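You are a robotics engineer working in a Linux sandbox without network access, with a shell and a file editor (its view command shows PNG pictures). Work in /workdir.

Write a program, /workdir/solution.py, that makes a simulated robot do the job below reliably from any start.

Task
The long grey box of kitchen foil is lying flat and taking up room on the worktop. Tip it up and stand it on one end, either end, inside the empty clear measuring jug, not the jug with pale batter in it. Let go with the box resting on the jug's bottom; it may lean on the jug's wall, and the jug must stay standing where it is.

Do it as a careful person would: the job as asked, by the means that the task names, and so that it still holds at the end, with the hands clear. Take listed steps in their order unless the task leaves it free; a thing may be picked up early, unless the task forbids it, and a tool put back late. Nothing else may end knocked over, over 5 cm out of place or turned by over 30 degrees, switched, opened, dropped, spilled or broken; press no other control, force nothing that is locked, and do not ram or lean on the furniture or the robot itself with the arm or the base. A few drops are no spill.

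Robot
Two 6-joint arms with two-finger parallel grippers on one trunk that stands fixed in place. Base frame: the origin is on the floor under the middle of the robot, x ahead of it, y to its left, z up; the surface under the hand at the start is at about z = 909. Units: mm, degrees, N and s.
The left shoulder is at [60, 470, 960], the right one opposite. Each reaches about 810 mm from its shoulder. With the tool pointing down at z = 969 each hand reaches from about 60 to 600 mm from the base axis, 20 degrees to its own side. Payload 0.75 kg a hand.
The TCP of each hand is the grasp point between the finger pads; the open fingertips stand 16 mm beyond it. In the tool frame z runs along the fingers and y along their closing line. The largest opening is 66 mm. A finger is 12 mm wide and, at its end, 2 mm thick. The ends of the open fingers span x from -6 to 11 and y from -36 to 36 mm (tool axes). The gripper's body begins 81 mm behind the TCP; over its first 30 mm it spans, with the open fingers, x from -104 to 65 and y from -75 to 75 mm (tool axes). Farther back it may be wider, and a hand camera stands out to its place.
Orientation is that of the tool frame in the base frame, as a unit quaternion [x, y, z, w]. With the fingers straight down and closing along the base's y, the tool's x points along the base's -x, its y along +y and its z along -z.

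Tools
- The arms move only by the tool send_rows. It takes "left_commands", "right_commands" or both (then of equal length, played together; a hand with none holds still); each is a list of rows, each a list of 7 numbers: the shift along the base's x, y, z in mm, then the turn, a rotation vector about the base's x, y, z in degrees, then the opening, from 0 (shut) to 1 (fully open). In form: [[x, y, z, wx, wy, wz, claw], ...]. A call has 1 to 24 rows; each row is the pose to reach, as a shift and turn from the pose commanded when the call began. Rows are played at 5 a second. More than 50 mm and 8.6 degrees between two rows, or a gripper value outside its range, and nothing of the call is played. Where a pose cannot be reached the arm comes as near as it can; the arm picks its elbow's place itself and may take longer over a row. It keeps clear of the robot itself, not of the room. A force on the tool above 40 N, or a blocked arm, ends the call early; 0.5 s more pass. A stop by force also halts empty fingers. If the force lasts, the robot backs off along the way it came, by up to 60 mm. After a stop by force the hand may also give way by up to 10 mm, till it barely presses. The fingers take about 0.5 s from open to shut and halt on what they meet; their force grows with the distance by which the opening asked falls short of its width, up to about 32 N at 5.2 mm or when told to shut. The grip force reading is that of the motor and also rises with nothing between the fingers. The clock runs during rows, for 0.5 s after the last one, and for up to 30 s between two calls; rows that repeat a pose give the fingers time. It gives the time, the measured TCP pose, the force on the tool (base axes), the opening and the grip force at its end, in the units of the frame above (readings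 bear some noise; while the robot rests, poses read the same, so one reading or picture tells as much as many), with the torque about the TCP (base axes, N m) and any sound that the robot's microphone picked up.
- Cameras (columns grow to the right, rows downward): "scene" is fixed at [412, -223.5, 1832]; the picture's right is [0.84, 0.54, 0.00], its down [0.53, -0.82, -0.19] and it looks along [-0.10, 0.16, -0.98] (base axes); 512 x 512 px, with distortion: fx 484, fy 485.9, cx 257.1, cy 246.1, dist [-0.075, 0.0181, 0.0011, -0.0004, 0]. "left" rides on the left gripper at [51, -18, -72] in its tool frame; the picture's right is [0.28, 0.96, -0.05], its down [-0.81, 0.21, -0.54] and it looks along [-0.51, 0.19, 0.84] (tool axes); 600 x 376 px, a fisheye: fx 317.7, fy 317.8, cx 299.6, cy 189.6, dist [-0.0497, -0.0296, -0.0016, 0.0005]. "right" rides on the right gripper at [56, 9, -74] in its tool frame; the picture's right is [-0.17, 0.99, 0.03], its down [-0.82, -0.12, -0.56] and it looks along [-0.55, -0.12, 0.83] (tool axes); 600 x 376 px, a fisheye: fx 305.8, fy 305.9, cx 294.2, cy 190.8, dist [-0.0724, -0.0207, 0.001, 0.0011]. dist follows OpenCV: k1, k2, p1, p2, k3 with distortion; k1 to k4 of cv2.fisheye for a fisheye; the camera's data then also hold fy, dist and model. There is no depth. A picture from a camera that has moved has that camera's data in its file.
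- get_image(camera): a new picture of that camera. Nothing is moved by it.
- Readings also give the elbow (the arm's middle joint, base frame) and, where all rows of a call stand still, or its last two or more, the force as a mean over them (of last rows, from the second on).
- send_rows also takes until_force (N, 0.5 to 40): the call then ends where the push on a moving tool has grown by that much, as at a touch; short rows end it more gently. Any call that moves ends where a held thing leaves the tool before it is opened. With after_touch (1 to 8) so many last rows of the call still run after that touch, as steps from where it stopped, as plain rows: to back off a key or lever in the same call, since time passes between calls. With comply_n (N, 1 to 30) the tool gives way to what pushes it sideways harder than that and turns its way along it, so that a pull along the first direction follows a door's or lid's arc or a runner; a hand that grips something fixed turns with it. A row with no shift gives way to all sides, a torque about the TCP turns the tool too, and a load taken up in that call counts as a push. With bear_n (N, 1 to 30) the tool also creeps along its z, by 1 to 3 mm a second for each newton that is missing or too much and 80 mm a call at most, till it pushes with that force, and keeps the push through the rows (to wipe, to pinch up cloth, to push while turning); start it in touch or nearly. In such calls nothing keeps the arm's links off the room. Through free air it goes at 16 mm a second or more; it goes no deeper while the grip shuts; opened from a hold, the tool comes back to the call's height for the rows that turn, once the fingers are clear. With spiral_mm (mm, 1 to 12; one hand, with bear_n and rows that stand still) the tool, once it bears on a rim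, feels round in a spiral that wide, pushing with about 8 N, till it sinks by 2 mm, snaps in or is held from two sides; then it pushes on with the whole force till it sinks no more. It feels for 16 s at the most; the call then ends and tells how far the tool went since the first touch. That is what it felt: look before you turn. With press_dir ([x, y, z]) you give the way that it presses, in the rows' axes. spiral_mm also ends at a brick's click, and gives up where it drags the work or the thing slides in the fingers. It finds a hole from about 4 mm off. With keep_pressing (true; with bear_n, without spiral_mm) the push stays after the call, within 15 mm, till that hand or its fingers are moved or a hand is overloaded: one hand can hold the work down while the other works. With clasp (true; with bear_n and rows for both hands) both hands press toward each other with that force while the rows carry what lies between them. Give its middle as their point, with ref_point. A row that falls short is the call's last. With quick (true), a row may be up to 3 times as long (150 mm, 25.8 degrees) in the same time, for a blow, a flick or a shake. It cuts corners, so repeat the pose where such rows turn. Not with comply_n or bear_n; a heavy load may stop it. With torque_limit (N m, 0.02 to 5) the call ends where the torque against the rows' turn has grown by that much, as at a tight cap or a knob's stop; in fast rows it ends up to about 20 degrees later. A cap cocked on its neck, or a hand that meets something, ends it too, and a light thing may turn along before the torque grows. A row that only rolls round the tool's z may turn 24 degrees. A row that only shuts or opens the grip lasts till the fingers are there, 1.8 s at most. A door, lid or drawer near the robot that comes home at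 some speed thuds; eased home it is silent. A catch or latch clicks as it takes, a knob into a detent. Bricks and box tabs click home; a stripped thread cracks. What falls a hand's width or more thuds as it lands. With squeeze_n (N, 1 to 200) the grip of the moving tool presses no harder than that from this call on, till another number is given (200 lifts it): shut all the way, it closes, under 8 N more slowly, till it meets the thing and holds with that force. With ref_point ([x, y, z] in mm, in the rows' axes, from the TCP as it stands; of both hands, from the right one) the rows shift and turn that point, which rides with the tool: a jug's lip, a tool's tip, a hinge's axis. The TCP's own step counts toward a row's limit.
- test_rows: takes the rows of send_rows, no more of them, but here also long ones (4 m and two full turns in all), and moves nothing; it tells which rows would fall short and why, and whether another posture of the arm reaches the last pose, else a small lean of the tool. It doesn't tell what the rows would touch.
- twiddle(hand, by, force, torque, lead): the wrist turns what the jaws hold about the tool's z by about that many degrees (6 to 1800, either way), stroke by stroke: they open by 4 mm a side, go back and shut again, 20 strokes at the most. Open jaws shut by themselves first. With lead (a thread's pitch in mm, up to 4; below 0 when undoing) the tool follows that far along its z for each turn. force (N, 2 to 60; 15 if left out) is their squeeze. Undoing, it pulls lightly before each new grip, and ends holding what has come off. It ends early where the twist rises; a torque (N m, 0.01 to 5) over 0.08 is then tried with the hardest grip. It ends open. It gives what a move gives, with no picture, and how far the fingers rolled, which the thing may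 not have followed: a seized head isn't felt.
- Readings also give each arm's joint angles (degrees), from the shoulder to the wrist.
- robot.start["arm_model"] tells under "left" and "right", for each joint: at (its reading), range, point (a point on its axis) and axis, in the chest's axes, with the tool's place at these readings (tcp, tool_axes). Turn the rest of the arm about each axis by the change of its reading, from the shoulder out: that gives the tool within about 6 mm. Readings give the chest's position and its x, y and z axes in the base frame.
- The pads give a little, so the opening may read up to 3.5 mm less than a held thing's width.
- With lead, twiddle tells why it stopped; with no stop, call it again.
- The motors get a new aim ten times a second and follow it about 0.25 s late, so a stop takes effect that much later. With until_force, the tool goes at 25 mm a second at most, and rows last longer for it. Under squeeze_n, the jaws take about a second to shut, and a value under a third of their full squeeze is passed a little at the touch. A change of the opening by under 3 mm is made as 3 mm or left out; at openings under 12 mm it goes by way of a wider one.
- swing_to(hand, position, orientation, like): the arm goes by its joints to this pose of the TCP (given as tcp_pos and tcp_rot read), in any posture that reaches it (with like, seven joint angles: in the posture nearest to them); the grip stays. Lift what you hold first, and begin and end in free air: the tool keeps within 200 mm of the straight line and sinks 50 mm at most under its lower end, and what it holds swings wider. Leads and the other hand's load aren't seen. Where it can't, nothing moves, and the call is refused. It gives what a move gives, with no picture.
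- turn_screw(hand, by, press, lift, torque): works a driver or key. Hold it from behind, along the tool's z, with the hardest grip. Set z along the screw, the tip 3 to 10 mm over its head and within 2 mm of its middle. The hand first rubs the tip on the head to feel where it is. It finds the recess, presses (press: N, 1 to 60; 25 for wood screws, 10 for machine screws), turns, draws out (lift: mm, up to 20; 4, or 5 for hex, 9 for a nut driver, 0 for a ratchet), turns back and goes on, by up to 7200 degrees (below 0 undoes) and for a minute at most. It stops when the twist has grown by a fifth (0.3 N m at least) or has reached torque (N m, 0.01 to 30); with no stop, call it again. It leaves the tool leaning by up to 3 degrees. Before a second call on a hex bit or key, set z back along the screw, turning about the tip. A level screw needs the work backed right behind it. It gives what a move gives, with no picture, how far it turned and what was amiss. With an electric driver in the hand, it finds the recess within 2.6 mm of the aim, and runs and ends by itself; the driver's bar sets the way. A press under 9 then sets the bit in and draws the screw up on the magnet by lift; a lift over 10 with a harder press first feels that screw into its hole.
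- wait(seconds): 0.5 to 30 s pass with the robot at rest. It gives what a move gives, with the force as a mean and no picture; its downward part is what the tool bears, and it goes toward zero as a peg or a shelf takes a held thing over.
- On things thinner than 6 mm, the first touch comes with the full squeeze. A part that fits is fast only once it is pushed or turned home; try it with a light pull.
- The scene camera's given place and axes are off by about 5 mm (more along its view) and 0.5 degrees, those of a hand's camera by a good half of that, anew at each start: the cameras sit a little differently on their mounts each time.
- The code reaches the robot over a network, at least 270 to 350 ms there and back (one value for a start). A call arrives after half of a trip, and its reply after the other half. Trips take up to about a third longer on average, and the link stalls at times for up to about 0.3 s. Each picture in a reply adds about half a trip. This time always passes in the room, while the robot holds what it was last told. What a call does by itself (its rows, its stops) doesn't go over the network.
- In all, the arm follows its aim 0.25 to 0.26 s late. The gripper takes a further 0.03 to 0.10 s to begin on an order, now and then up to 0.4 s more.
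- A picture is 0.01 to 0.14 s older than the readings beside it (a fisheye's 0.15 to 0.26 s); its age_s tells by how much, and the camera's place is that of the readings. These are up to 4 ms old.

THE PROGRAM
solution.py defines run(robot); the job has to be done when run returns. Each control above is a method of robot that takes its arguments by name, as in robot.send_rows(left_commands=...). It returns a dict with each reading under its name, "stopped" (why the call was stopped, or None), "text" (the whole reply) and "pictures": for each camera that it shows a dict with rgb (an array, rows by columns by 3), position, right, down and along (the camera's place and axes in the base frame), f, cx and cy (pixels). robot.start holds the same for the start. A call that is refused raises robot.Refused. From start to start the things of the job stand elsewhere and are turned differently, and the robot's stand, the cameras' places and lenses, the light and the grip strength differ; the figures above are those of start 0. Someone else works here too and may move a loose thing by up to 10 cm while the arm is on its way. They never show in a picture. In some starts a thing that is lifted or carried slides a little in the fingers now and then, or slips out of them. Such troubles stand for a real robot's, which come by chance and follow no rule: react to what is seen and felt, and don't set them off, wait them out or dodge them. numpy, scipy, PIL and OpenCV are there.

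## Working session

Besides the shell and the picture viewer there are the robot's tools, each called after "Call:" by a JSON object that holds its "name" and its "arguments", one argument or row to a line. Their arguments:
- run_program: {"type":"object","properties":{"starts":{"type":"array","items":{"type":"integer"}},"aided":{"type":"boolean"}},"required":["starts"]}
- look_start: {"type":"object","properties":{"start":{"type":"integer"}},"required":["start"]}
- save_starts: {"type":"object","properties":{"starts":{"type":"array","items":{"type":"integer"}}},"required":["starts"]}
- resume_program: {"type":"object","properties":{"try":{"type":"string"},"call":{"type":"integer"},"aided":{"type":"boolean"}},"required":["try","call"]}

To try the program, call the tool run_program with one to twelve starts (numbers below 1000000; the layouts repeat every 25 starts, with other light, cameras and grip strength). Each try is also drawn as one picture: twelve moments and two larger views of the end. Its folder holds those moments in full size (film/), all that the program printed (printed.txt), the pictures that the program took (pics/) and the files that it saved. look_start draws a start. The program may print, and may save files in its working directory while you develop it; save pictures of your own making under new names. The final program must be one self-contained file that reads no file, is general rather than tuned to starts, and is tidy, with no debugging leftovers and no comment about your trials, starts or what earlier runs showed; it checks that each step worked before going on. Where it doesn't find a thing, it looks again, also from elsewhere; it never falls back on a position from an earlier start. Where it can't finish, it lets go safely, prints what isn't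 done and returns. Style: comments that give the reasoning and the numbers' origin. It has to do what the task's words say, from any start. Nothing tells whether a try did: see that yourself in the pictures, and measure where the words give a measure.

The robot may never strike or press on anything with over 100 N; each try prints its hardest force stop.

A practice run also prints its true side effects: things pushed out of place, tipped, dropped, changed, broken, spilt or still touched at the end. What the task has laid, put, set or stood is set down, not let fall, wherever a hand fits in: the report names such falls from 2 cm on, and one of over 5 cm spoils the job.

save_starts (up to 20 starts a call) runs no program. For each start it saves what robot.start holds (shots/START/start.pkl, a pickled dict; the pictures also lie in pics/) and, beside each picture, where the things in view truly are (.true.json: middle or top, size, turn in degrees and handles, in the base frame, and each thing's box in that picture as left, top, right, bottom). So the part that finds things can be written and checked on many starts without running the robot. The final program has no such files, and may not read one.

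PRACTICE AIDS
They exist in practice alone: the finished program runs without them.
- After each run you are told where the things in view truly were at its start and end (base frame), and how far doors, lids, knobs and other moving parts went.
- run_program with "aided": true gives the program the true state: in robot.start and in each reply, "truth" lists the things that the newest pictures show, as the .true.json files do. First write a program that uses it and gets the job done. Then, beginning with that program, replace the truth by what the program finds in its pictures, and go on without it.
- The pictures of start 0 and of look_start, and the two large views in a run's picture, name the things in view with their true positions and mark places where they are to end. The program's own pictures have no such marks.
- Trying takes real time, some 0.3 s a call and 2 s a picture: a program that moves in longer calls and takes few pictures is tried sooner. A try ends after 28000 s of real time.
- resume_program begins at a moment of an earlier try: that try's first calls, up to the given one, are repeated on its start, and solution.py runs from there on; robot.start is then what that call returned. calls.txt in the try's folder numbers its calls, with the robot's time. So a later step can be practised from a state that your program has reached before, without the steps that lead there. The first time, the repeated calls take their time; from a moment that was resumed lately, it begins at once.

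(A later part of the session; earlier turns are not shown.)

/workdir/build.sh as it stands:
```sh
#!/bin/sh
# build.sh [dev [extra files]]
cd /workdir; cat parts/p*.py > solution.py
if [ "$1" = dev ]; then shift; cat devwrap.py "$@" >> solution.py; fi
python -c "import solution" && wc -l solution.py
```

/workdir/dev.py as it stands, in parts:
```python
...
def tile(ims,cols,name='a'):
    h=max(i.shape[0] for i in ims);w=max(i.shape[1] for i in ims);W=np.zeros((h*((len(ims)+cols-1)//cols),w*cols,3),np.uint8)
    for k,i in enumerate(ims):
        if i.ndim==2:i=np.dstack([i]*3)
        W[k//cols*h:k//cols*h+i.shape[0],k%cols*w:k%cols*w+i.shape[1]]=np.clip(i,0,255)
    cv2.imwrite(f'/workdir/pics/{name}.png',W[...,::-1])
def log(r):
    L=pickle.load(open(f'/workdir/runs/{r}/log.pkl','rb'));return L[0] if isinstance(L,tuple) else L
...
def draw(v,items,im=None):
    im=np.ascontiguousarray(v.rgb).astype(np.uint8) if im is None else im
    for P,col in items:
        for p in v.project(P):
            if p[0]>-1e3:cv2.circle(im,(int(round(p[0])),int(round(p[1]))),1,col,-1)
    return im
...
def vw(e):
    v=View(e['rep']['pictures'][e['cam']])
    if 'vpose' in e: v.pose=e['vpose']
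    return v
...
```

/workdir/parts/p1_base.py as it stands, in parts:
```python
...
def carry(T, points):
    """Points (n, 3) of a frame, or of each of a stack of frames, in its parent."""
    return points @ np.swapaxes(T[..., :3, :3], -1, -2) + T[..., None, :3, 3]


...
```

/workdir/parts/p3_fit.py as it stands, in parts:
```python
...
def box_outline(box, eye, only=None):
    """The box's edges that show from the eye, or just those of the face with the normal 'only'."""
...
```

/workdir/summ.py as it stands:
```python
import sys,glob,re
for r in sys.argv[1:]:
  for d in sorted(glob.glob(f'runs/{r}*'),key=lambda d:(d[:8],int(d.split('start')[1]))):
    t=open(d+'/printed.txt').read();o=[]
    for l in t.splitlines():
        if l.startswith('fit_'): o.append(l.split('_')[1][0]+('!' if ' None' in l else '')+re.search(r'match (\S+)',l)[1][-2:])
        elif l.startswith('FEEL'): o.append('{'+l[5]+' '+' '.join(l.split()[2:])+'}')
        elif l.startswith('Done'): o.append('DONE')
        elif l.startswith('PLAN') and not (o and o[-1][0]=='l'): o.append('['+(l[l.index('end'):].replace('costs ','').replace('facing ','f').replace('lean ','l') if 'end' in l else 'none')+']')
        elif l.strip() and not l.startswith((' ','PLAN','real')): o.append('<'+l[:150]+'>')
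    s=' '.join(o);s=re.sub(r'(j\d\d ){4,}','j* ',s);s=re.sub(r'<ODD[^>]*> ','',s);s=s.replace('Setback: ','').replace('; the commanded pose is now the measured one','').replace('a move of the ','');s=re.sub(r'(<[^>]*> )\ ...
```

View /workdir/runs/028_start83/film.png

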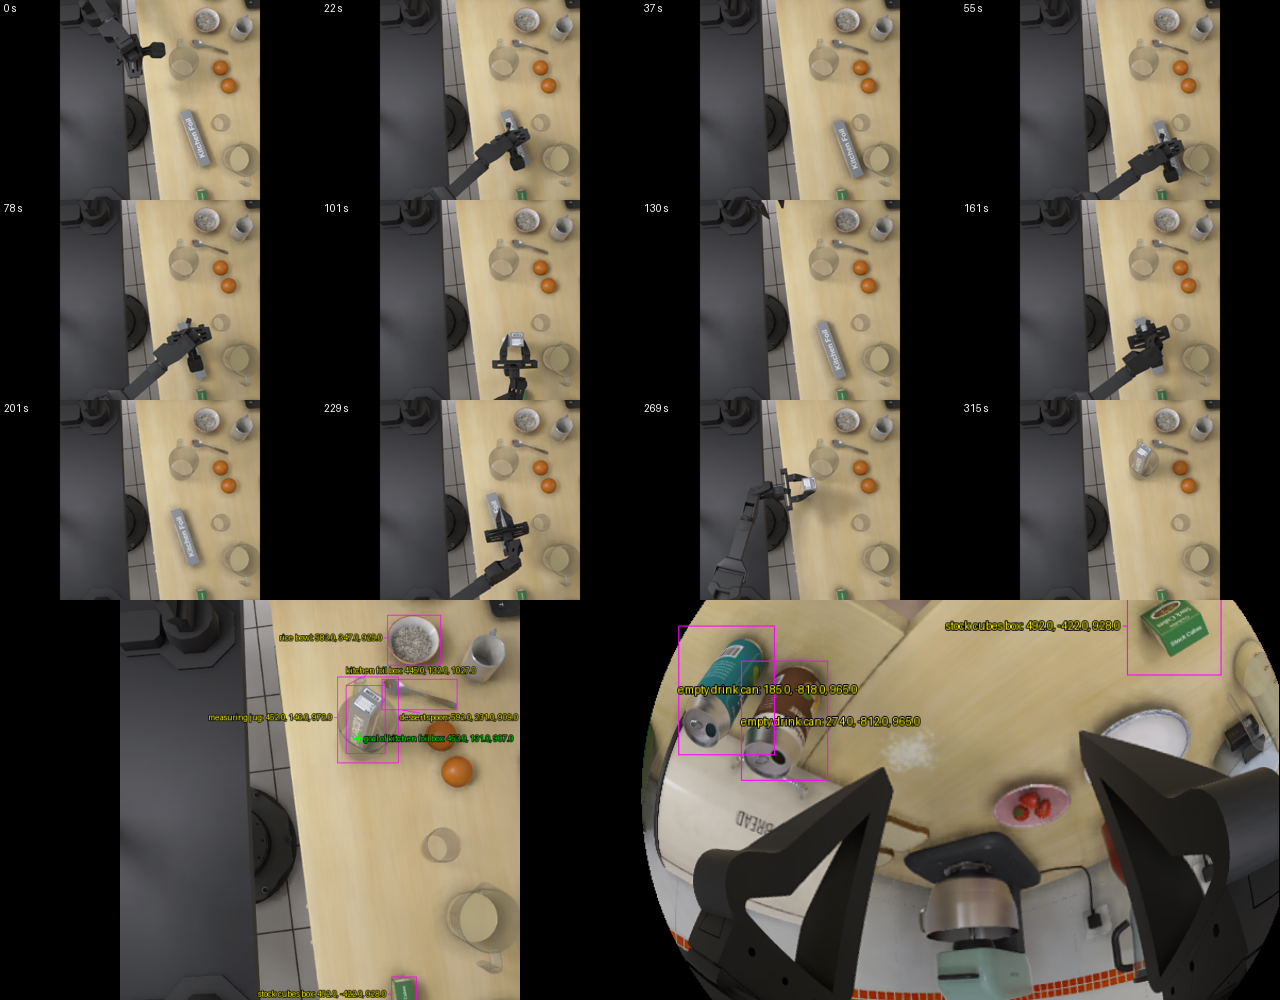

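```bash
cd /workdir && ./build.sh dev
```

```text
1469 solution.py
```

Call:
{"name": "run_program", "arguments": {
  "starts": [525,551,578,605,631,659,686,713,739,766,793,833],
  "aided": true
}}

```text
start 525: the program ran to its end; ended at 96 s after 59 calls; force stops 0; side effects: none; picture: runs/029_start525/film.png
truly, at the start (base frame, mm): kitchen foil box middle [429.0, -261.0, 931.0], turned 80.0 degrees; measuring jug top [422.0, 51.0, 913.0], turned 90.0 degrees; measuring jug middle [422.0, 66.0, 981.0], turned 90.0 degrees; tumbler middle [552.0, -219.0, 958.0], turned 112.0 degrees; stock cubes box middle [421.0, -494.0, 934.0], turned 53.0 degrees; batter jug middle [591.0, -379.0, 981.0], turned -90.0 degrees; dessert spoon middle [591.0, 114.0, 915.0], turned 54.0 degrees; orange half middle [604.0, 18.0, 926.0], turned 44.0 degrees; orange half middle [573.0, -102.0, 926.0], turned 137.0 degrees; rice bowl middle [544.0, 268.0, 934.0], turned 93.0 degrees
truly, at the end (base frame, mm): kitchen foil box middle [415.0, 59.0, 1033.0], turned -153.0 degrees; measuring jug top [422.0, 51.0, 913.0], turned 90.0 degrees; stock cubes box middle [421.0, -494.0, 934.0], turned 53.0 degrees; empty drink can middle [180.0, -879.0, 963.0], turned 130.0 degrees; rice bowl middle [544.0, 268.0, 934.0], turned 93.0 degrees; cereal bowl middle [632.0, 441.0, 940.0], turned 90.0 degrees; batter jug middle [591.0, -379.0, 981.0], turned -90.0 degrees; side plate middle [621.0, -649.0, 921.0], turned 90.0 degrees; empty drink can middle [90.0, -879.0, 963.0], turned 90.0 degrees; strawberry middle [576.0, -849.0, 930.0], turned 61.0 degrees
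truly, parts that move: waffle iron switch slides from 0 (shut) to 2 (open) mm: -0 at the start, -0 to -0 on the way, -0 at the end; waffle iron lid turns from 0 (shut) to 102 (open) degrees: -0 at the start, -0 to -0 on the way, -0 at the end; preparation unit top drawer slides from 0 (shut) to 420 (open) mm: 0 at the start, 0 to 0 on the way, 0 at the end

start 551: the program ran to its end; ended at 97 s after 58 calls; force stops 0; side effects: none; picture: runs/029_start551/film.png
truly, at the start (base frame, mm): kitchen foil box middle [491.0, -299.0, 937.0], turned 85.0 degrees; measuring jug top [492.0, -9.0, 918.0], turned 89.0 degrees; measuring jug middle [492.0, 6.0, 987.0], turned 89.0 degrees; tumbler middle [588.0, -247.0, 967.0], turned 70.0 degrees; stock cubes box middle [478.0, -548.0, 939.0], turned 117.0 degrees
truly, at the end (base frame, mm): kitchen foil box middle [490.0, -9.0, 1038.0], turned 108.0 degrees; measuring jug top [492.0, -9.0, 918.0], turned 89.0 degrees; stock cubes box middle [478.0, -548.0, 939.0], turned 117.0 degrees; empty drink can middle [233.0, -934.0, 970.0], turned 129.0 degrees; batter jug middle [653.0, -442.0, 987.0], turned -91.0 degrees; empty drink can middle [143.0, -932.0, 970.0], turned 89.0 degrees
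truly, parts that move: waffle iron switch slides from 0 (shut) to 2 (open) mm: -0 at the start, -0 to -0 on the way, -0 at the end; waffle iron lid turns from 0 (shut) to 102 (open) degrees: -0 at the start, -0 to -0 on the way, -0 at the end; bowl cupboard left door turns from 0 (shut) to 100 (open) degrees: 0 at the start, 0 to 0 on the way, 0 at the end; preparation unit top drawer slides from 0 (shut) to 420 (open) mm: 0 at the start, 0 to 0 on the way, 0 at the end

start 578: the program ran to its end; ended at 81 s after 47 calls; force stops 0; side effects: none; picture: runs/029_start578/film.png
truly, at the start (base frame, mm): kitchen foil box middle [443.0, -265.0, 930.0], turned 94.0 degrees; measuring jug top [426.0, 36.0, 911.0], turned 91.0 degrees; measuring jug middle [426.0, 51.0, 980.0], turned 91.0 degrees; batter jug middle [607.0, -389.0, 980.0], turned -89.0 degrees; stock cubes box middle [448.0, -520.0, 932.0], turned 72.0 degrees; orange half middle [559.0, -114.0, 925.0], turned 45.0 degrees; dessert spoon middle [618.0, 113.0, 913.0], turned 82.0 degrees; rice bowl middle [537.0, 236.0, 933.0], turned 139.0 degrees; tumbler middle [657.0, -202.0, 955.0], turned 139.0 degrees; orange half middle [621.0, 30.0, 925.0], turned 72.0 degrees
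truly, at the end (base frame, mm): kitchen foil box middle [430.0, 38.0, 1031.0], turned -13.0 degrees; measuring jug top [426.0, 36.0, 911.0], turned 91.0 degrees; stock cubes box middle [448.0, -520.0, 932.0], turned 72.0 degrees; cereal bowl middle [626.0, 432.0, 939.0], turned 91.0 degrees; empty drink can middle [209.0, -899.0, 963.0], turned 131.0 degrees; rice bowl middle [537.0, 236.0, 933.0], turned 139.0 degrees; batter jug middle [607.0, -389.0, 980.0], turned -89.0 degrees; empty drink can middle [119.0, -901.0, 963.0], turned 91.0 degrees; side plate middle [643.0, -658.0, 919.0], turned 91.0 degrees
truly, parts that move: waffle iron switch slides from 0 (shut) to 2 (open) mm: -0 at the start, -0 to -0 on the way, -0 at the end; bowl cupboard left door turns from 0 (shut) to 100 (open) degrees: 0 at the start, 0 to 0 on the way, 0 at the end; preparation unit top drawer slides from 0 (shut) to 420 (open) mm: 0 at the start, 0 to 0 on the way, 0 at the end

start 605: the program ran to its end; ended at 100 s after 58 calls; force stops 0; side effects: none; picture: runs/029_start605/film.png
truly, at the start (base frame, mm): kitchen foil box middle [501.0, -170.0, 933.0], turned 69.0 degrees; measuring jug top [512.0, 115.0, 915.0], turned 89.0 degrees; measuring jug middle [512.0, 129.0, 983.0], turned 89.0 degrees; tumbler middle [637.0, -139.0, 959.0], turned 141.0 degrees; stock cubes box middle [508.0, -436.0, 936.0], turned 116.0 degrees; orange half middle [636.0, 106.0, 928.0], turned 124.0 degrees; batter jug middle [670.0, -319.0, 983.0], turned -91.0 degrees; dessert spoon middle [680.0, 182.0, 917.0], turned 72.0 degrees
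truly, at the end (base frame, mm): kitchen foil box middle [516.0, 112.0, 1035.0], turned 30.0 degrees; measuring jug top [512.0, 115.0, 915.0], turned 89.0 degrees; empty drink can middle [248.0, -809.0, 968.0], turned 129.0 degrees; empty drink can middle [158.0, -806.0, 968.0], turned 89.0 degrees; stock cubes box middle [508.0, -436.0, 936.0], turned 116.0 degrees; rice bowl middle [633.0, 367.0, 936.0], turned 102.0 degrees; measuring jug middle [512.0, 129.0, 983.0], turned 89.0 degrees
truly, parts that move: waffle iron switch slides from 0 (shut) to 2 (open) mm: -0 at the start, -0 to -0 on the way, -0 at the end; bowl cupboard left door turns from 0 (shut) to 100 (open) degrees: 0 at the start, 0 to 0 on the way, 0 at the end; preparation unit top drawer slides from 0 (shut) to 420 (open) mm: 0 at the start, 0 to 0 on the way, 0 at the end

start 631: the program ran to its end; ended at 83 s after 49 calls; force stops 0; side effects: none; picture: runs/029_start631/film.png
truly, at the start (base frame, mm): kitchen foil box middle [429.0, -238.0, 934.0], turned 73.0 degrees; measuring jug top [459.0, 73.0, 915.0], turned 85.0 degrees; measuring jug middle [460.0, 88.0, 984.0], turned 85.0 degrees; stock cubes box middle [405.0, -464.0, 936.0], turned 55.0 degrees; batter jug middle [589.0, -370.0, 984.0], turned -95.0 degrees; orange half middle [553.0, -43.0, 929.0], turned 39.0 degrees; tumbler middle [639.0, -237.0, 961.0], turned 25.0 degrees; orange half middle [604.0, 57.0, 929.0], turned 83.0 degrees; dessert spoon middle [676.0, 138.0, 917.0], turned 80.0 degrees; rice bowl middle [587.0, 306.0, 936.0], turned 59.0 degrees; waffle iron switch middle [716.0, -414.0, 931.0], slid to -0.0 (shut 0.0, open 2.0)
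truly, at the end (base frame, mm): kitchen foil box middle [461.0, 70.0, 1035.0], turned 102.0 degrees; measuring jug top [459.0, 73.0, 915.0], turned 85.0 degrees; stock cubes box middle [405.0, -464.0, 936.0], turned 55.0 degrees; empty drink can middle [135.0, -831.0, 967.0], turned 125.0 degrees; rice bowl middle [587.0, 306.0, 936.0], turned 59.0 degrees; side plate middle [594.0, -642.0, 923.0], turned 85.0 degrees; empty drink can middle [45.0, -823.0, 967.0], turned 85.0 degrees; batter jug middle [589.0, -370.0, 984.0], turned -95.0 degrees; strawberry middle [532.0, -837.0, 932.0], turned 56.0 degrees; cereal bowl middle [704.0, 443.0, 943.0], turned 85.0 degrees; saucer middle [555.0, -849.0, 923.0], turned 85.0 degrees; strawberry middle [574.0, -837.0, 932.0], turned -67.0 degrees; strawberry middle [556.0, -871.0, 932.0], turned 173.0 degrees; measuring jug middle [460.0, 88.0, 984.0], turned 85.0 degrees
truly, parts that move: waffle iron switch slides from 0 (shut) to 2 (open) mm: -0 at the start, -0 to -0 on the way, -0 at the end; waffle iron lid turns from 0 (shut) to 102 (open) degrees: -0 at the start, -0 to -0 on the way, -0 at the end; preparation unit top drawer slides from 0 (shut) to 420 (open) mm: 0 at the start, 0 to 0 on the way, 0 at the end

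start 659: the program ran to its end; ended at 160 s after 93 calls; force stops 0; side effects: none; picture: runs/029_start659/film.png
truly, at the start (base frame, mm): kitchen foil box middle [493.0, -155.0, 931.0], turned 74.0 degrees; measuring jug top [481.0, 133.0, 912.0], turned 92.0 degrees; empty drink can middle [275.0, -805.0, 962.0], turned 132.0 degrees; empty drink can middle [185.0, -809.0, 962.0], turned 92.0 degrees; measuring jug middle [480.0, 148.0, 981.0], turned 92.0 degrees; bread bin lid middle [303.0, -1022.0, 1017.0], turned to -0.0 degrees (shut 0.0, open 78.0); stock cubes box middle [491.0, -407.0, 933.0], turned 103.0 degrees; dessert spoon middle [649.0, 259.0, 914.0], turned 69.0 degrees
truly, at the end (base frame, mm): kitchen foil box middle [481.0, 135.0, 1032.0], turned -55.0 degrees; measuring jug top [481.0, 133.0, 912.0], turned 92.0 degrees; empty drink can middle [275.0, -805.0, 962.0], turned 132.0 degrees; empty drink can middle [185.0, -809.0, 962.0], turned 92.0 degrees; stock cubes box middle [491.0, -407.0, 933.0], turned 103.0 degrees; measuring jug middle [480.0, 148.0, 981.0], turned 92.0 degrees; cereal bowl middle [676.0, 530.0, 940.0], turned 92.0 degrees; rice bowl middle [672.0, 370.0, 933.0], turned 127.0 degrees; dessert spoon middle [649.0, 259.0, 914.0], turned 69.0 degrees
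truly, parts that move: bread bin lid turns from 0 (shut) to 78 (open) degrees: -0 at the start, -0 to -0 on the way, -0 at the end; waffle iron switch slides from 0 (shut) to 2 (open) mm: -0 at the start, -0 to -0 on the way, -0 at the end; waffle iron lid turns from 0 (shut) to 102 (open) degrees: -0 at the start, -0 to -0 on the way, -0 at the end; preparation unit top drawer slides from 0 (shut) to 420 (open) mm: 0 at the start, 0 to 0 on the way, 0 at the end

start 686: the program ran to its end; ended at 120 s after 68 calls; force stops 0; side effects: none; picture: runs/029_start686/film.png
truly, at the start (base frame, mm): kitchen foil box middle [435.0, -230.0, 932.0], turned 81.0 degrees; measuring jug top [445.0, 69.0, 913.0], turned 87.0 degrees; measuring jug middle [445.0, 84.0, 982.0], turned 87.0 degrees; tumbler middle [534.0, -174.0, 961.0], turned 57.0 degrees; stock cubes box middle [406.0, -487.0, 934.0], turned 103.0 degrees; batter jug middle [591.0, -369.0, 982.0], turned -93.0 degrees; orange half middle [599.0, -102.0, 927.0], turned 89.0 degrees; dessert spoon middle [645.0, 150.0, 915.0], turned 114.0 degrees; orange half middle [624.0, 33.0, 927.0], turned 78.0 degrees; rice bowl middle [570.0, 277.0, 934.0], turned 52.0 degrees
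truly, at the end (base frame, mm): kitchen foil box middle [445.0, 65.0, 1033.0], turned 72.0 degrees; measuring jug top [445.0, 69.0, 913.0], turned 87.0 degrees; stock cubes box middle [406.0, -487.0, 934.0], turned 103.0 degrees; empty drink can middle [154.0, -846.0, 966.0], turned 127.0 degrees; rice bowl middle [570.0, 277.0, 934.0], turned 52.0 degrees; side plate middle [606.0, -641.0, 921.0], turned 87.0 degrees; batter jug middle [591.0, -369.0, 982.0], turned -93.0 degrees; empty drink can middle [64.0, -841.0, 966.0], turned 87.0 degrees; cereal bowl middle [676.0, 447.0, 941.0], turned 87.0 degrees; strawberry middle [551.0, -838.0, 930.0], turned 58.0 degrees; measuring jug middle [445.0, 84.0, 982.0], turned 87.0 degrees
truly, parts that move: waffle iron switch slides from 0 (shut) to 2 (open) mm: -0 at the start, -0 to -0 on the way, -0 at the end; bowl cupboard left door turns from 0 (shut) to 100 (open) degrees: 0 at the start, 0 to 0 on the way, 0 at the end; preparation unit top drawer slides from 0 (shut) to 420 (open) mm: 0 at the start, 0 to 0 on the way, 0 at the end

start 713: the program ran to its end; ended at 85 s after 51 calls; force stops 0; side effects: none; picture: runs/029_start713/film.png
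truly, at the start (base frame, mm): kitchen foil box middle [437.0, -262.0, 925.0], turned 71.0 degrees; measuring jug top [438.0, 52.0, 907.0], turned 89.0 degrees; measuring jug middle [439.0, 67.0, 975.0], turned 89.0 degrees; tumbler middle [569.0, -201.0, 951.0], turned 68.0 degrees; dessert spoon middle [604.0, 162.0, 909.0], turned 146.0 degrees; batter jug middle [598.0, -382.0, 975.0], turned -91.0 degrees; stock cubes box middle [430.0, -507.0, 928.0], turned 101.0 degrees; rice bowl middle [551.0, 293.0, 928.0], turned 42.0 degrees; orange half middle [640.0, -77.0, 920.0], turned 122.0 degrees; orange half middle [649.0, 46.0, 920.0], turned 123.0 degrees
truly, at the end (base frame, mm): kitchen foil box middle [437.0, 53.0, 1027.0], turned 26.0 degrees; stock cubes box middle [430.0, -507.0, 928.0], turned 101.0 degrees; empty drink can middle [176.0, -872.0, 958.0], turned 129.0 degrees; rice bowl middle [551.0, 293.0, 928.0], turned 42.0 degrees; cereal bowl middle [658.0, 437.0, 934.0], turned 89.0 degrees; side plate middle [622.0, -653.0, 915.0], turned 89.0 degrees; empty drink can middle [86.0, -870.0, 958.0], turned 89.0 degrees; batter jug middle [598.0, -382.0, 975.0], turned -91.0 degrees; strawberry middle [573.0, -851.0, 924.0], turned 60.0 degrees
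truly, parts that move: waffle iron switch slides from 0 (shut) to 2 (open) mm: -0 at the start, -0 to -0 on the way, -0 at the end; waffle iron lid turns from 0 (shut) to 102 (open) degrees: -0 at the start, -0 to -0 on the way, -0 at the end; preparation unit top drawer slides from 0 (shut) to 420 (open) mm: 0 at the start, 0 to 0 on the way, 0 at the end

start 739: the program ran to its end; ended at 138 s after 79 calls; force stops 0; side effects: none; picture: runs/029_start739/film.png
truly, at the start (base frame, mm): kitchen foil box middle [431.0, -319.0, 941.0], turned 101.0 degrees; measuring jug top [469.0, -14.0, 923.0], turned 85.0 degrees; measuring jug middle [470.0, 0.0, 991.0], turned 85.0 degrees; tumbler middle [584.0, -310.0, 966.0], turned 141.0 degrees; stock cubes box middle [421.0, -577.0, 944.0], turned 111.0 degrees; batter jug middle [600.0, -458.0, 991.0], turned -95.0 degrees; orange half middle [551.0, -153.0, 936.0], turned 67.0 degrees; dessert spoon middle [621.0, 78.0, 925.0], turned 57.0 degrees; orange half middle [652.0, -70.0, 936.0], turned 48.0 degrees; rice bowl middle [634.0, 216.0, 944.0], turned 111.0 degrees; waffle iron switch middle [726.0, -501.0, 939.0], slid to -0.0 (shut 0.0, open 2.0)
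truly, at the end (base frame, mm): kitchen foil box middle [474.0, -17.0, 1043.0], turned 15.0 degrees; measuring jug top [469.0, -14.0, 923.0], turned 85.0 degrees; stock cubes box middle [421.0, -577.0, 944.0], turned 111.0 degrees; batter jug middle [600.0, -458.0, 991.0], turned -95.0 degrees; side plate middle [605.0, -729.0, 931.0], turned 85.0 degrees; empty drink can middle [146.0, -919.0, 972.0], turned 125.0 degrees; tumbler middle [584.0, -310.0, 966.0], turned 141.0 degrees
truly, parts that move: waffle iron switch slides from 0 (shut) to 2 (open) mm: -0 at the start, -0 to -0 on the way, -0 at the end; waffle iron lid turns from 0 (shut) to 102 (open) degrees: -0 at the start, -0 to -0 on the way, -0 at the end; preparation unit top drawer slides from 0 (shut) to 420 (open) mm: 0 at the start, 0 to 0 on the way, 0 at the end

start 766: the program ran to its end; ended at 83 s after 47 calls; force stops 0; side effects: none; picture: runs/029_start766/film.png
truly, at the start (base frame, mm): kitchen foil box middle [512.0, -321.0, 928.0], turned 102.0 degrees; measuring jug top [543.0, -13.0, 910.0], turned 83.0 degrees; measuring jug middle [545.0, 1.0, 978.0], turned 83.0 degrees; stock cubes box middle [471.0, -547.0, 931.0], turned 67.0 degrees; batter jug middle [662.0, -460.0, 978.0], turned -97.0 degrees; tumbler middle [703.0, -298.0, 954.0], turned 35.0 degrees
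truly, at the end (base frame, mm): kitchen foil box middle [545.0, -14.0, 1030.0], turned 64.0 degrees; measuring jug top [543.0, -13.0, 910.0], turned 83.0 degrees; stock cubes box middle [471.0, -547.0, 931.0], turned 67.0 degrees; empty drink can middle [197.0, -909.0, 968.0], turned 123.0 degrees; empty drink can middle [108.0, -899.0, 968.0], turned 83.0 degrees; batter jug middle [662.0, -460.0, 978.0], turned -97.0 degrees
truly, parts that move: waffle iron switch slides from 0 (shut) to 2 (open) mm: -0 at the start, -0 to -0 on the way, -0 at the end; bowl cupboard left door turns from 0 (shut) to 100 (open) degrees: 0 at the start, 0 to 0 on the way, 0 at the end; preparation unit top drawer slides from 0 (shut) to 420 (open) mm: 0 at the start, 0 to 0 on the way, 0 at the end

start 793: the program ran to its end; ended at 86 s after 50 calls; force stops 0; side effects: none; picture: runs/029_start793/film.png
truly, at the start (base frame, mm): kitchen foil box middle [518.0, -224.0, 934.0], turned 85.0 degrees; measuring jug top [542.0, 87.0, 915.0], turned 86.0 degrees; measuring jug middle [543.0, 102.0, 984.0], turned 86.0 degrees; stock cubes box middle [501.0, -452.0, 936.0], turned 122.0 degrees; tumbler middle [648.0, -164.0, 960.0], turned 34.0 degrees; orange half middle [622.0, -36.0, 929.0], turned 119.0 degrees; orange half middle [666.0, 61.0, 929.0], turned 63.0 degrees; batter jug middle [679.0, -354.0, 984.0], turned -94.0 degrees
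truly, at the end (base frame, mm): kitchen foil box middle [545.0, 87.0, 1035.0], turned -59.0 degrees; measuring jug top [542.0, 87.0, 915.0], turned 86.0 degrees; empty drink can middle [232.0, -822.0, 968.0], turned 126.0 degrees; stock cubes box middle [501.0, -452.0, 936.0], turned 122.0 degrees; empty drink can middle [143.0, -815.0, 968.0], turned 86.0 degrees
truly, parts that move: waffle iron switch slides from 0 (shut) to 2 (open) mm: -0 at the start, -0 to -0 on the way, -0 at the end; waffle iron lid turns from 0 (shut) to 102 (open) degrees: -0 at the start, -0 to -0 on the way, -0 at the end; preparation unit top drawer slides from 0 (shut) to 420 (open) mm: 0 at the start, 0 to 0 on the way, 0 at the end

start 833: the program ran to its end; ended at 84 s after 48 calls; force stops 0; side effects: none; picture: runs/029_start833/film.png
truly, at the start (base frame, mm): kitchen foil box middle [483.0, -174.0, 926.0], turned 106.0 degrees; measuring jug top [453.0, 131.0, 907.0], turned 94.0 degrees; empty drink can middle [274.0, -812.0, 965.0], turned 134.0 degrees; empty drink can middle [185.0, -818.0, 965.0], turned 94.0 degrees; measuring jug middle [452.0, 146.0, 976.0], turned 94.0 degrees; bread bin lid middle [308.0, -1022.0, 1026.0], turned to -0.0 degrees (shut 0.0, open 78.0); dessert spoon middle [592.0, 231.0, 909.0], turned 69.0 degrees; strawberry middle [668.0, -756.0, 924.0], turned 65.0 degrees; stock cubes box middle [492.0, -422.0, 928.0], turned 94.0 degrees; orange half middle [632.0, 131.0, 921.0], turned 63.0 degrees; bread bin middle [313.0, -1092.0, 1001.0], turned -176.0 degrees; strawberry middle [697.0, -787.0, 924.0], turned -178.0 degrees; saucer middle [692.0, -765.0, 915.0], turned 94.0 degrees; strawberry middle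 [709.0, -750.0, 924.0], turned -58.0 degrees; rice bowl middle [583.0, 347.0, 929.0], turned 122.0 degrees; tumbler middle [588.0, -122.0, 952.0], turned 130.0 degrees
truly, at the end (base frame, mm): kitchen foil box middle [452.0, 132.0, 1027.0], turned 78.0 degrees; empty drink can middle [274.0, -812.0, 965.0], turned 134.0 degrees; empty drink can middle [185.0, -818.0, 965.0], turned 94.0 degrees; stock cubes box middle [492.0, -422.0, 928.0], turned 94.0 degrees; rice bowl middle [583.0, 347.0, 929.0], turned 122.0 degrees; cereal bowl middle [637.0, 534.0, 935.0], turned 94.0 degrees; measuring jug middle [452.0, 146.0, 976.0], turned 94.0 degrees; dessert spoon middle [592.0, 231.0, 909.0], turned 69.0 degrees
truly, parts that move: bread bin lid turns from 0 (shut) to 78 (open) degrees: -0 at the start, -0 to -0 on the way, -0 at the end; bowl cupboard left door turns from 0 (shut) to 100 (open) degrees: 0 at the start, 0 to 0 on the way, 0 at the end; preparation unit top drawer slides from 0 (shut) to 420 (open) mm: 0 at the start, 0 to 0 on the way, 0 at the end
```

```bash
cd /workdir; python summ.py 029 | sed 's/{F[^}]*} //g'
```

```text
029_start525 [end -100 s 70 tilt 0 0.0 0.0 0.2 f17 l6] l91 l81 <the box is no longer where it was> [end -100 s 70 tilt 0 0.0 0.0 0.2 f17 l6] l89 l94 h91 j54 h93 u58 u55 u49 {T 10 9 3 1 1} u54 DONE
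029_start551 [end -96 s 70 tilt 0 0.1 0.2 0.1 f19 l0] l95 l74 <the box is no longer where it was> [end -96 s 70 tilt 10 0.0 0.0 0.2 f9 l6] l94 l93 h84 j60 h88 u56 u61 u58 {T 8 9 1 -0} u56 DONE
029_start578 [end 96 s 70 tilt 10 0.0 0.0 0.0 f74 l0] l94 l93 h87 j61 h93 u60 u65 u64 {T 8 8 2 0} u57 DONE
029_start605 [end -111 s 70 tilt 0 0.0 0.0 1.1 f32 l18] l96 l!96 <the box is no longer where it was> [end -111 s 70 tilt 0 0.0 0.3 1.1 f32 l18] l95 l91 h92 j66 h94 u59 u61 u50 {T 11 4 0 1} u49 DONE
029_start631 [end -108 s 70 tilt 0 0.0 0.0 0.6 f16 l12] l96 l95 l95 h87 j57 h90 u62 u56 u43 {T 12 10 -0 1} u45 DONE
029_start659 [end -104 s 70 tilt 0 0.0 0.0 0.9 f35 l12] l96 l94 h92 j49 h93 u50 u48 u49 u45 u!16 u!17 <the box is not seen over the jug, or the jug has moved> u!15 u!14 [end -104 s 70 tilt 0 0.0 0.0 0.9 f35 l18] l96 l94 h87 j50 h93 u56 u53 u50 {T 10 6 6 1 -0} u45 DONE
029_start686 [end -100 s 100 tilt 0 0.5 0.0 0.0 FETCH] l91 l97 l97 [end 80 s 70 tilt 10 0.0 0.0 0.2 f74 l6] l95 l93 h92 j57 h89 u60 u55 u52 {T 8 9 2 1} u48 DONE
029_start713 [end -108 s 70 tilt 0 0.0 0.0 0.3 f16 l6] l92 l96 h85 j48 h95 u55 u56 u54 {T 8 7 4 1 -1} u50 DONE
029_start739 [end -80 s 70 tilt 0 0.1 0.1 0.1 f20 l0] l95 l!95 <the box is no longer where it was> [end -80 s 70 tilt 0 0.0 0.0 0.1 f20 l0] l95 l94 h84 <the box has slid too far in the fingers> [end -80 s 70 tilt 0 0.0 0.0 0.1 f20 l0] l95 l94 h79 j56 h93 u58 u56 u47 {T 9 6 0 1} u50 DONE
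029_start766 [end 104 s 70 tilt 0 0.0 0.0 0.4 f64 l6] l95 l94 h95 j54 h96 u63 u56 u58 {T 8 7 -0 1} u52 DONE
029_start793 [end -96 s 70 tilt 0 0.0 0.0 1.1 f30 l18] l96 l96 h91 j54 h93 u53 u50 u52 u57 u44 {T 9 2 -0} u43 DONE
029_start833 [end 108 s 100 tilt 0 0.8 0.5 0.0 FETCH] l95 l96 h86 j62 h91 u66 u54 u56 {T 8 8 1 1} u59 DONE
```

```bash
cd /workdir && grep -v "^    err" runs/029_start659/printed.txt | awk '/fit_jug/,/scene/' | head -48 | cut -c1-150; python - <<'E'
from dev import *
L=log('029_start659');E=[e for e in L if e['kind']=='fit_upright_box'][3:5];ims=[]
for e in E:
    v=vw(e);it=[(carry(e['args'][0],box_outline(e['args'][0],v.eye)[0])[::2],(255,0,0))]
    if e['out'] is not None: it.append((carry(e['out'],box_outline(e['out'],v.eye)[0])[::2],(0,255,0)))
    ims.append(draw(v,it))
tile(ims,2)
E
```

```text
fit_jug [  5.   33.  -17.4] [ 4.8 -0.1  1.1] match 0.49 t 0.5
  send_rows r n9 t40.3 [475.5, -64.9, 1289.1] [  49.4    6.5   86.6 -141.3   24.3  -36.1] F [12.6, 16.0, 2.9] w 45.8  
  pic 22 right ([508.0, -44.0, 1215.0], 51.0, 101, [1092.0, 1339.0])
fit_held_box [-0.9  0.1  0.1] [-0.3 -0.1  0. ] match 0.93 t 1.8
  send_rows r n7 t44.7 [435.7, 78.2, 1283.0] [  63.8   27.7   56.1 -109.3   30.5  -71.7] F [-10.4, -21.2, -8.8] w 45.8  
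  pic 25 left ([467.0, 98.0, 1207.0], 55.0, 99, [1083.0, 1331.0])
fit_upright_box [  8.3 -22.2 -10.6] [-2.1 -0.5 -4.4] match 0.50 t 0.8
  send_rows r n2 t47.1 [436.8, 94.2, 1276.3] [  63.2   29.7   53.8 -110.6   25.9  -67.5] F [-13.3, -20.2, -5.7] w 45.8  
  pic 28 left ([465.0, 117.0, 1200.0], 69.0, 98, [1076.0, 1324.0])
fit_upright_box [-20.8   7.5 -19.4] [-1.1  0.8  0.4] match 0.48 t 0.9
  send_rows r n3 t50.0 [459.4, 72.8, 1277.2] [  61.3   29.2   54.1 -107.7   28.1  -73.5] F [2.7, 4.1, -6.6] w 45.8  
  send_rows r n2 t51.3 [458.9, 71.3, 1280.4] [  61.3   28.9   54.1 -108.1   28.2  -72.8] F [3.3, 6.7, -4.7] w 45.6  
  pic 32 left ([490.0, 89.0, 1205.0], 53.0, 98, [1081.0, 1328.0])
fit_upright_box [  5.  -23.2 -11.5] [-2.2  0.6 -3. ] match 0.49 t 0.9
  send_rows r n3 t54.1 [431.4, 95.2, 1285.0] [  64.    30.2   52.3 -111.4   27.7  -68.4] F [-10.9, -20.8, -7.2] w 45.5  
  send_rows r n2 t55.4 [435.4, 95.4, 1276.3] [  63.7   30.4   53.  -111.1   27.6  -68.2] F [0.0, -2.6, 2.4] w 45.5  
  pic 36 left ([458.0, 110.0, 1198.0], 85.0, 93, [1076.0, 1320.0])
fit_upright_box [ -8.7 -39.1 -16.3] [-7.5  4.4 -2.4] match 0.45 t 1.2
  send_rows r n3 t58.1 [436.1, 95.1, 1275.1] [  63.7   32.1   54.3 -126.2   32.7  -52.7] F [2.7, 3.8, 5.5] w 45.4  
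  pic 39 left ([460.0, 111.0, 1198.0], 74.0, 94, [1076.0, 1321.0])
fit_upright_box None match 0.16 t 0.9
  pic 41 left ([460.0, 111.0, 1198.0], 74.0, 94, [1076.0, 1321.0])
fit_upright_box None match 0.17 t 1.8
Setback: the box is not seen over the jug, or the jug has moved
  send_rows r n24 t66.8 [516.8, -43.8, 1139.5] [ 60.2  35.2  60.6 -92.2  67.4 -83.9] F [-11.0, -22.2, -6.9] w 45.2  
  send_rows r n20 t71.6 [474.4, -226.4, 950.8] [ 30.7  25.2  75.5  -0.6  78.  -44.6] F [13.4, 7.1, 18.7] w 44.0  
  send_rows r n3 t74.0 [474.4, -226.4, 951.0] [ 30.7  25.1  75.6  -0.6  78.  -44.6] F [2.2, 0.8, 0.3] w 65.9  
  send_rows r n7 t76.3 [468.6, -225.6, 1053.9] [ 31.   14.1  73.7  -0.4  79.  -43.8] F [1.4, 1.3, -6.8] w 65.9  
  swing_to r n0 t78.5 [308.0, -583.8, 1167.0] [-24.5 -28.8  99.7  -0.3  85.    0.1] F [9.7, -3.9, 7.8] w 65.9  
  pic 45 scene ([496.0, -150.0, 931.0], 75.0, 0, [908.0, 953.0])
fit_jug [  7.7  31.2 -24.3] [5.  0.6 1.5] match 0.50 t 0.7
  send_rows r n10 t121.7 [461.7, -65.2, 1284.3] [  50.5    4.5   89.6 -140.9   24.8  -38.1] F [-1.8, 2.6, -11.2] w 44.7  
  pic 72 right ([492.0, -46.0, 1213.0], 49.0, 101, [1090.0, 1336.0])
fit_held_box [-0.2  0.7 -0.7] [ 0.1 -0.4 -0.5] match 0.93 t 2.3
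  send_rows r n7 t126.2 [438.1, 80.3, 1280.1] [  63.5   28.1   55.8 -109.7   29.6  -72.3] F [-10.3, -21.3, -8.0] w 44.1  
  pic 75 left ([468.0, 100.0, 1207.0], 53.0, 100, [1084.0, 1331.0])
fit_upright_box [  2.3 -14.6  -3. ] [-0.1  0.3 -3.6] match 0.56 t 1.1
  send_rows r n2 t128.7 [443.3, 97.5, 1264.8] [  62.9   31.1   53.1 -110.5   26.1  -70.6] F [-12.6, -19.4, -5.9] w 44.1  
  pic 78 left ([472.0, 118.0, 1192.0], 56.0, 100, [1069.0, 1315.0])
fit_upright_box [  4.4 -15.1  -4. ] [-0.9 -0.5 -3.8] match 0.53 t 0.8
  send_rows r n2 t131.2 [446.6, 98.7, 1250.4] [  62.5   31.1   54.9 -111.3   25.4  -69.1] F [12.1, 24.2, -0.1] w 44.1  
  send_rows r n2 t132.4 [447.8, 98.5, 1245.7] [  62.4   31.1   55.4 -110.9   25.4  -68.5] F [6.1, 13.6, 1.3] w 44.1  
  send_rows r n2 t133.5 [447.5, 100.1, 1241.3] [  62.4   31.2   56.1 -112.5   25.4  -67.3] F [3.6, 2.4, 4.9] w 44.1  
  send_rows r n2 t134.7 [447.9, 102.5, 1231.9] [  62.6   31.7   56.3 -111.5   26.   -68.2] F [4.1, 3.4, 5.1] w 44.1  
FEEL False 15 5 5 9
  send_rows r n3 t136.1 [453.5, 111.2, 1194.4] [  62.4   33.8   57.9 -112.1   25.6  -66.7] F [-0.2, 1.9, 3.5] w 44.1  
  pic 85 left ([476.0, 126.0, 1118.0], 74.0, 93, [996.0, 1240.0])
fit_upright_box [  4.6 -15.   -3. ] [-2.3 -2.4 -1.5] match 0.50 t 0.8
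```

View /workdir/pics/a.png

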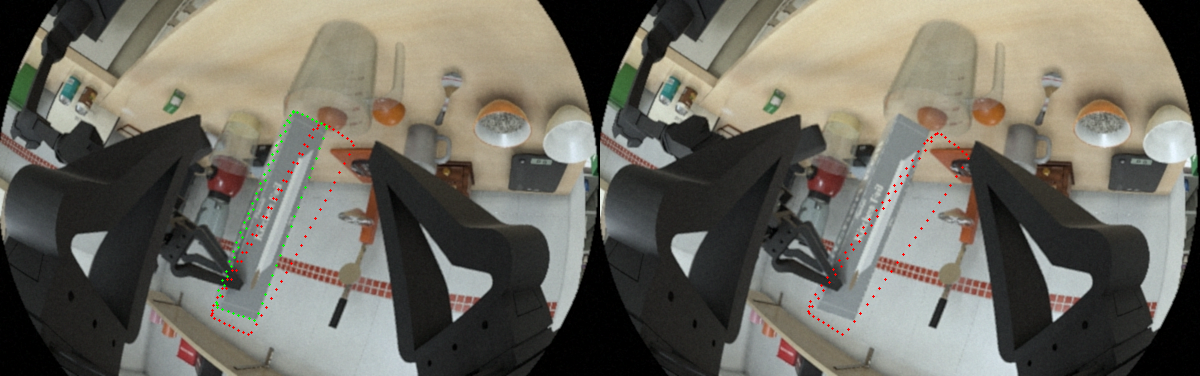

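```bash
cd /workdir && ./build.sh && awk '{ if (length>m) m=length } END {print m}' solution.py && grep -n -i -E "truth|pickle|open\(|trial|debug|earlier run|start [0-9]" solution.py; python -m pyflakes solution.py 2>&1 | head; diff -r old/parts_026 parts | grep '^>' ; cp -r parts old/parts_030
```

```text
1400 solution.py
109
python3.13: No module named pyflakes
>         self.clear = ndimage.binary_erosion(self.wood, iterations=3, border_value=1)
>         clear = self.flat(self.clear, height, step)[0]
>         """A jug's frame with x toward its handle, or None.  It is a 20 mm strap opposite the spout's V."""
>         bends = [[(JUG.rim + 5, y, 130), (HANDLE - 3, y, 130), (HANDLE - 10, y, 40)] for y in (-10, 10)]
>         bends.append([(x, y, JUG.height) for x, y in ((-54, -26), (-SPOUT - 2, 0), (-54, 26))])
>         points = np.array([np.linspace(bend[k], bend[k + 1], 16) for bend in bends for k in (0, 1)])
>         frames, edges = pose(foot, turn(np.arange(0, 360, 2.0)[:, None] * UP)), Edges(self.view)
>         edges.field *= self.clear[..., None]
>         matches = edges.match(outline, frames, blur=0.7)
>         return frames[matches.argmax()] if matches.max() > 0.28 else None       # grain and shadows give less
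>         # The pads give by up to 3.5 mm, the box's size varies, and canted jaws find it up to 10 mm wider.
>         return self.opening == 0 and -6 < self.width - BOX_WIDTH < 12
> def grasps(room, arms, box, offsets, near, cants=(0,)):
>     The hand tilts along the box and cants across it.  Taking the box 4 mm short of its axis
>     keeps the fingertips off the worktop; a cant lowers one of them by 0.6 mm a degree.
>     for arm, end, roll, offset, tilt, cant in product(arms, (0, 180), (0, 90, 180, 270),
>                                                       offsets, (-8, 0, 10, 20, 30, 42), cants):
>         grasp = pose((offset, 0, 4 + 0.6 * abs(cant)), euler("YX", tilt, 180))
>         grasp = pose(axes=turn((cant, 0, 0))) @ grasp
>         cost = room.cost(arm, tools) + abs(tilt) / 25 + abs(cant) / 10
>     """Any grasp that slides a hemmed-in box 70 mm over the worktop, to where it lifts better.
> 
>     Canted away from what stands beside the box, the open fingers still spare 5 mm on each side.
>     """
>     holds = grasps(room, arms, box, range(-100, 101, 20), near, cants=(-15, 0, 15))
>     holds = sorted(holds, key=lambda grasp: grasp[0])[:10]
>         if not arm.holds_box or (plan.tips and arm.width > BOX_WIDTH + 4):       # a lift needs flat pads
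>         # The map goes with the readings, or their error could seem to put the hand into the jug's wall.
>         self.room.shift = (self.arm.tool - box @ np.linalg.inv(self.hold))[:3, 3] * (1, 1, 0)
>         if arm.width < BOX_WIDTH + 12:
>         for _ in range(12):
```

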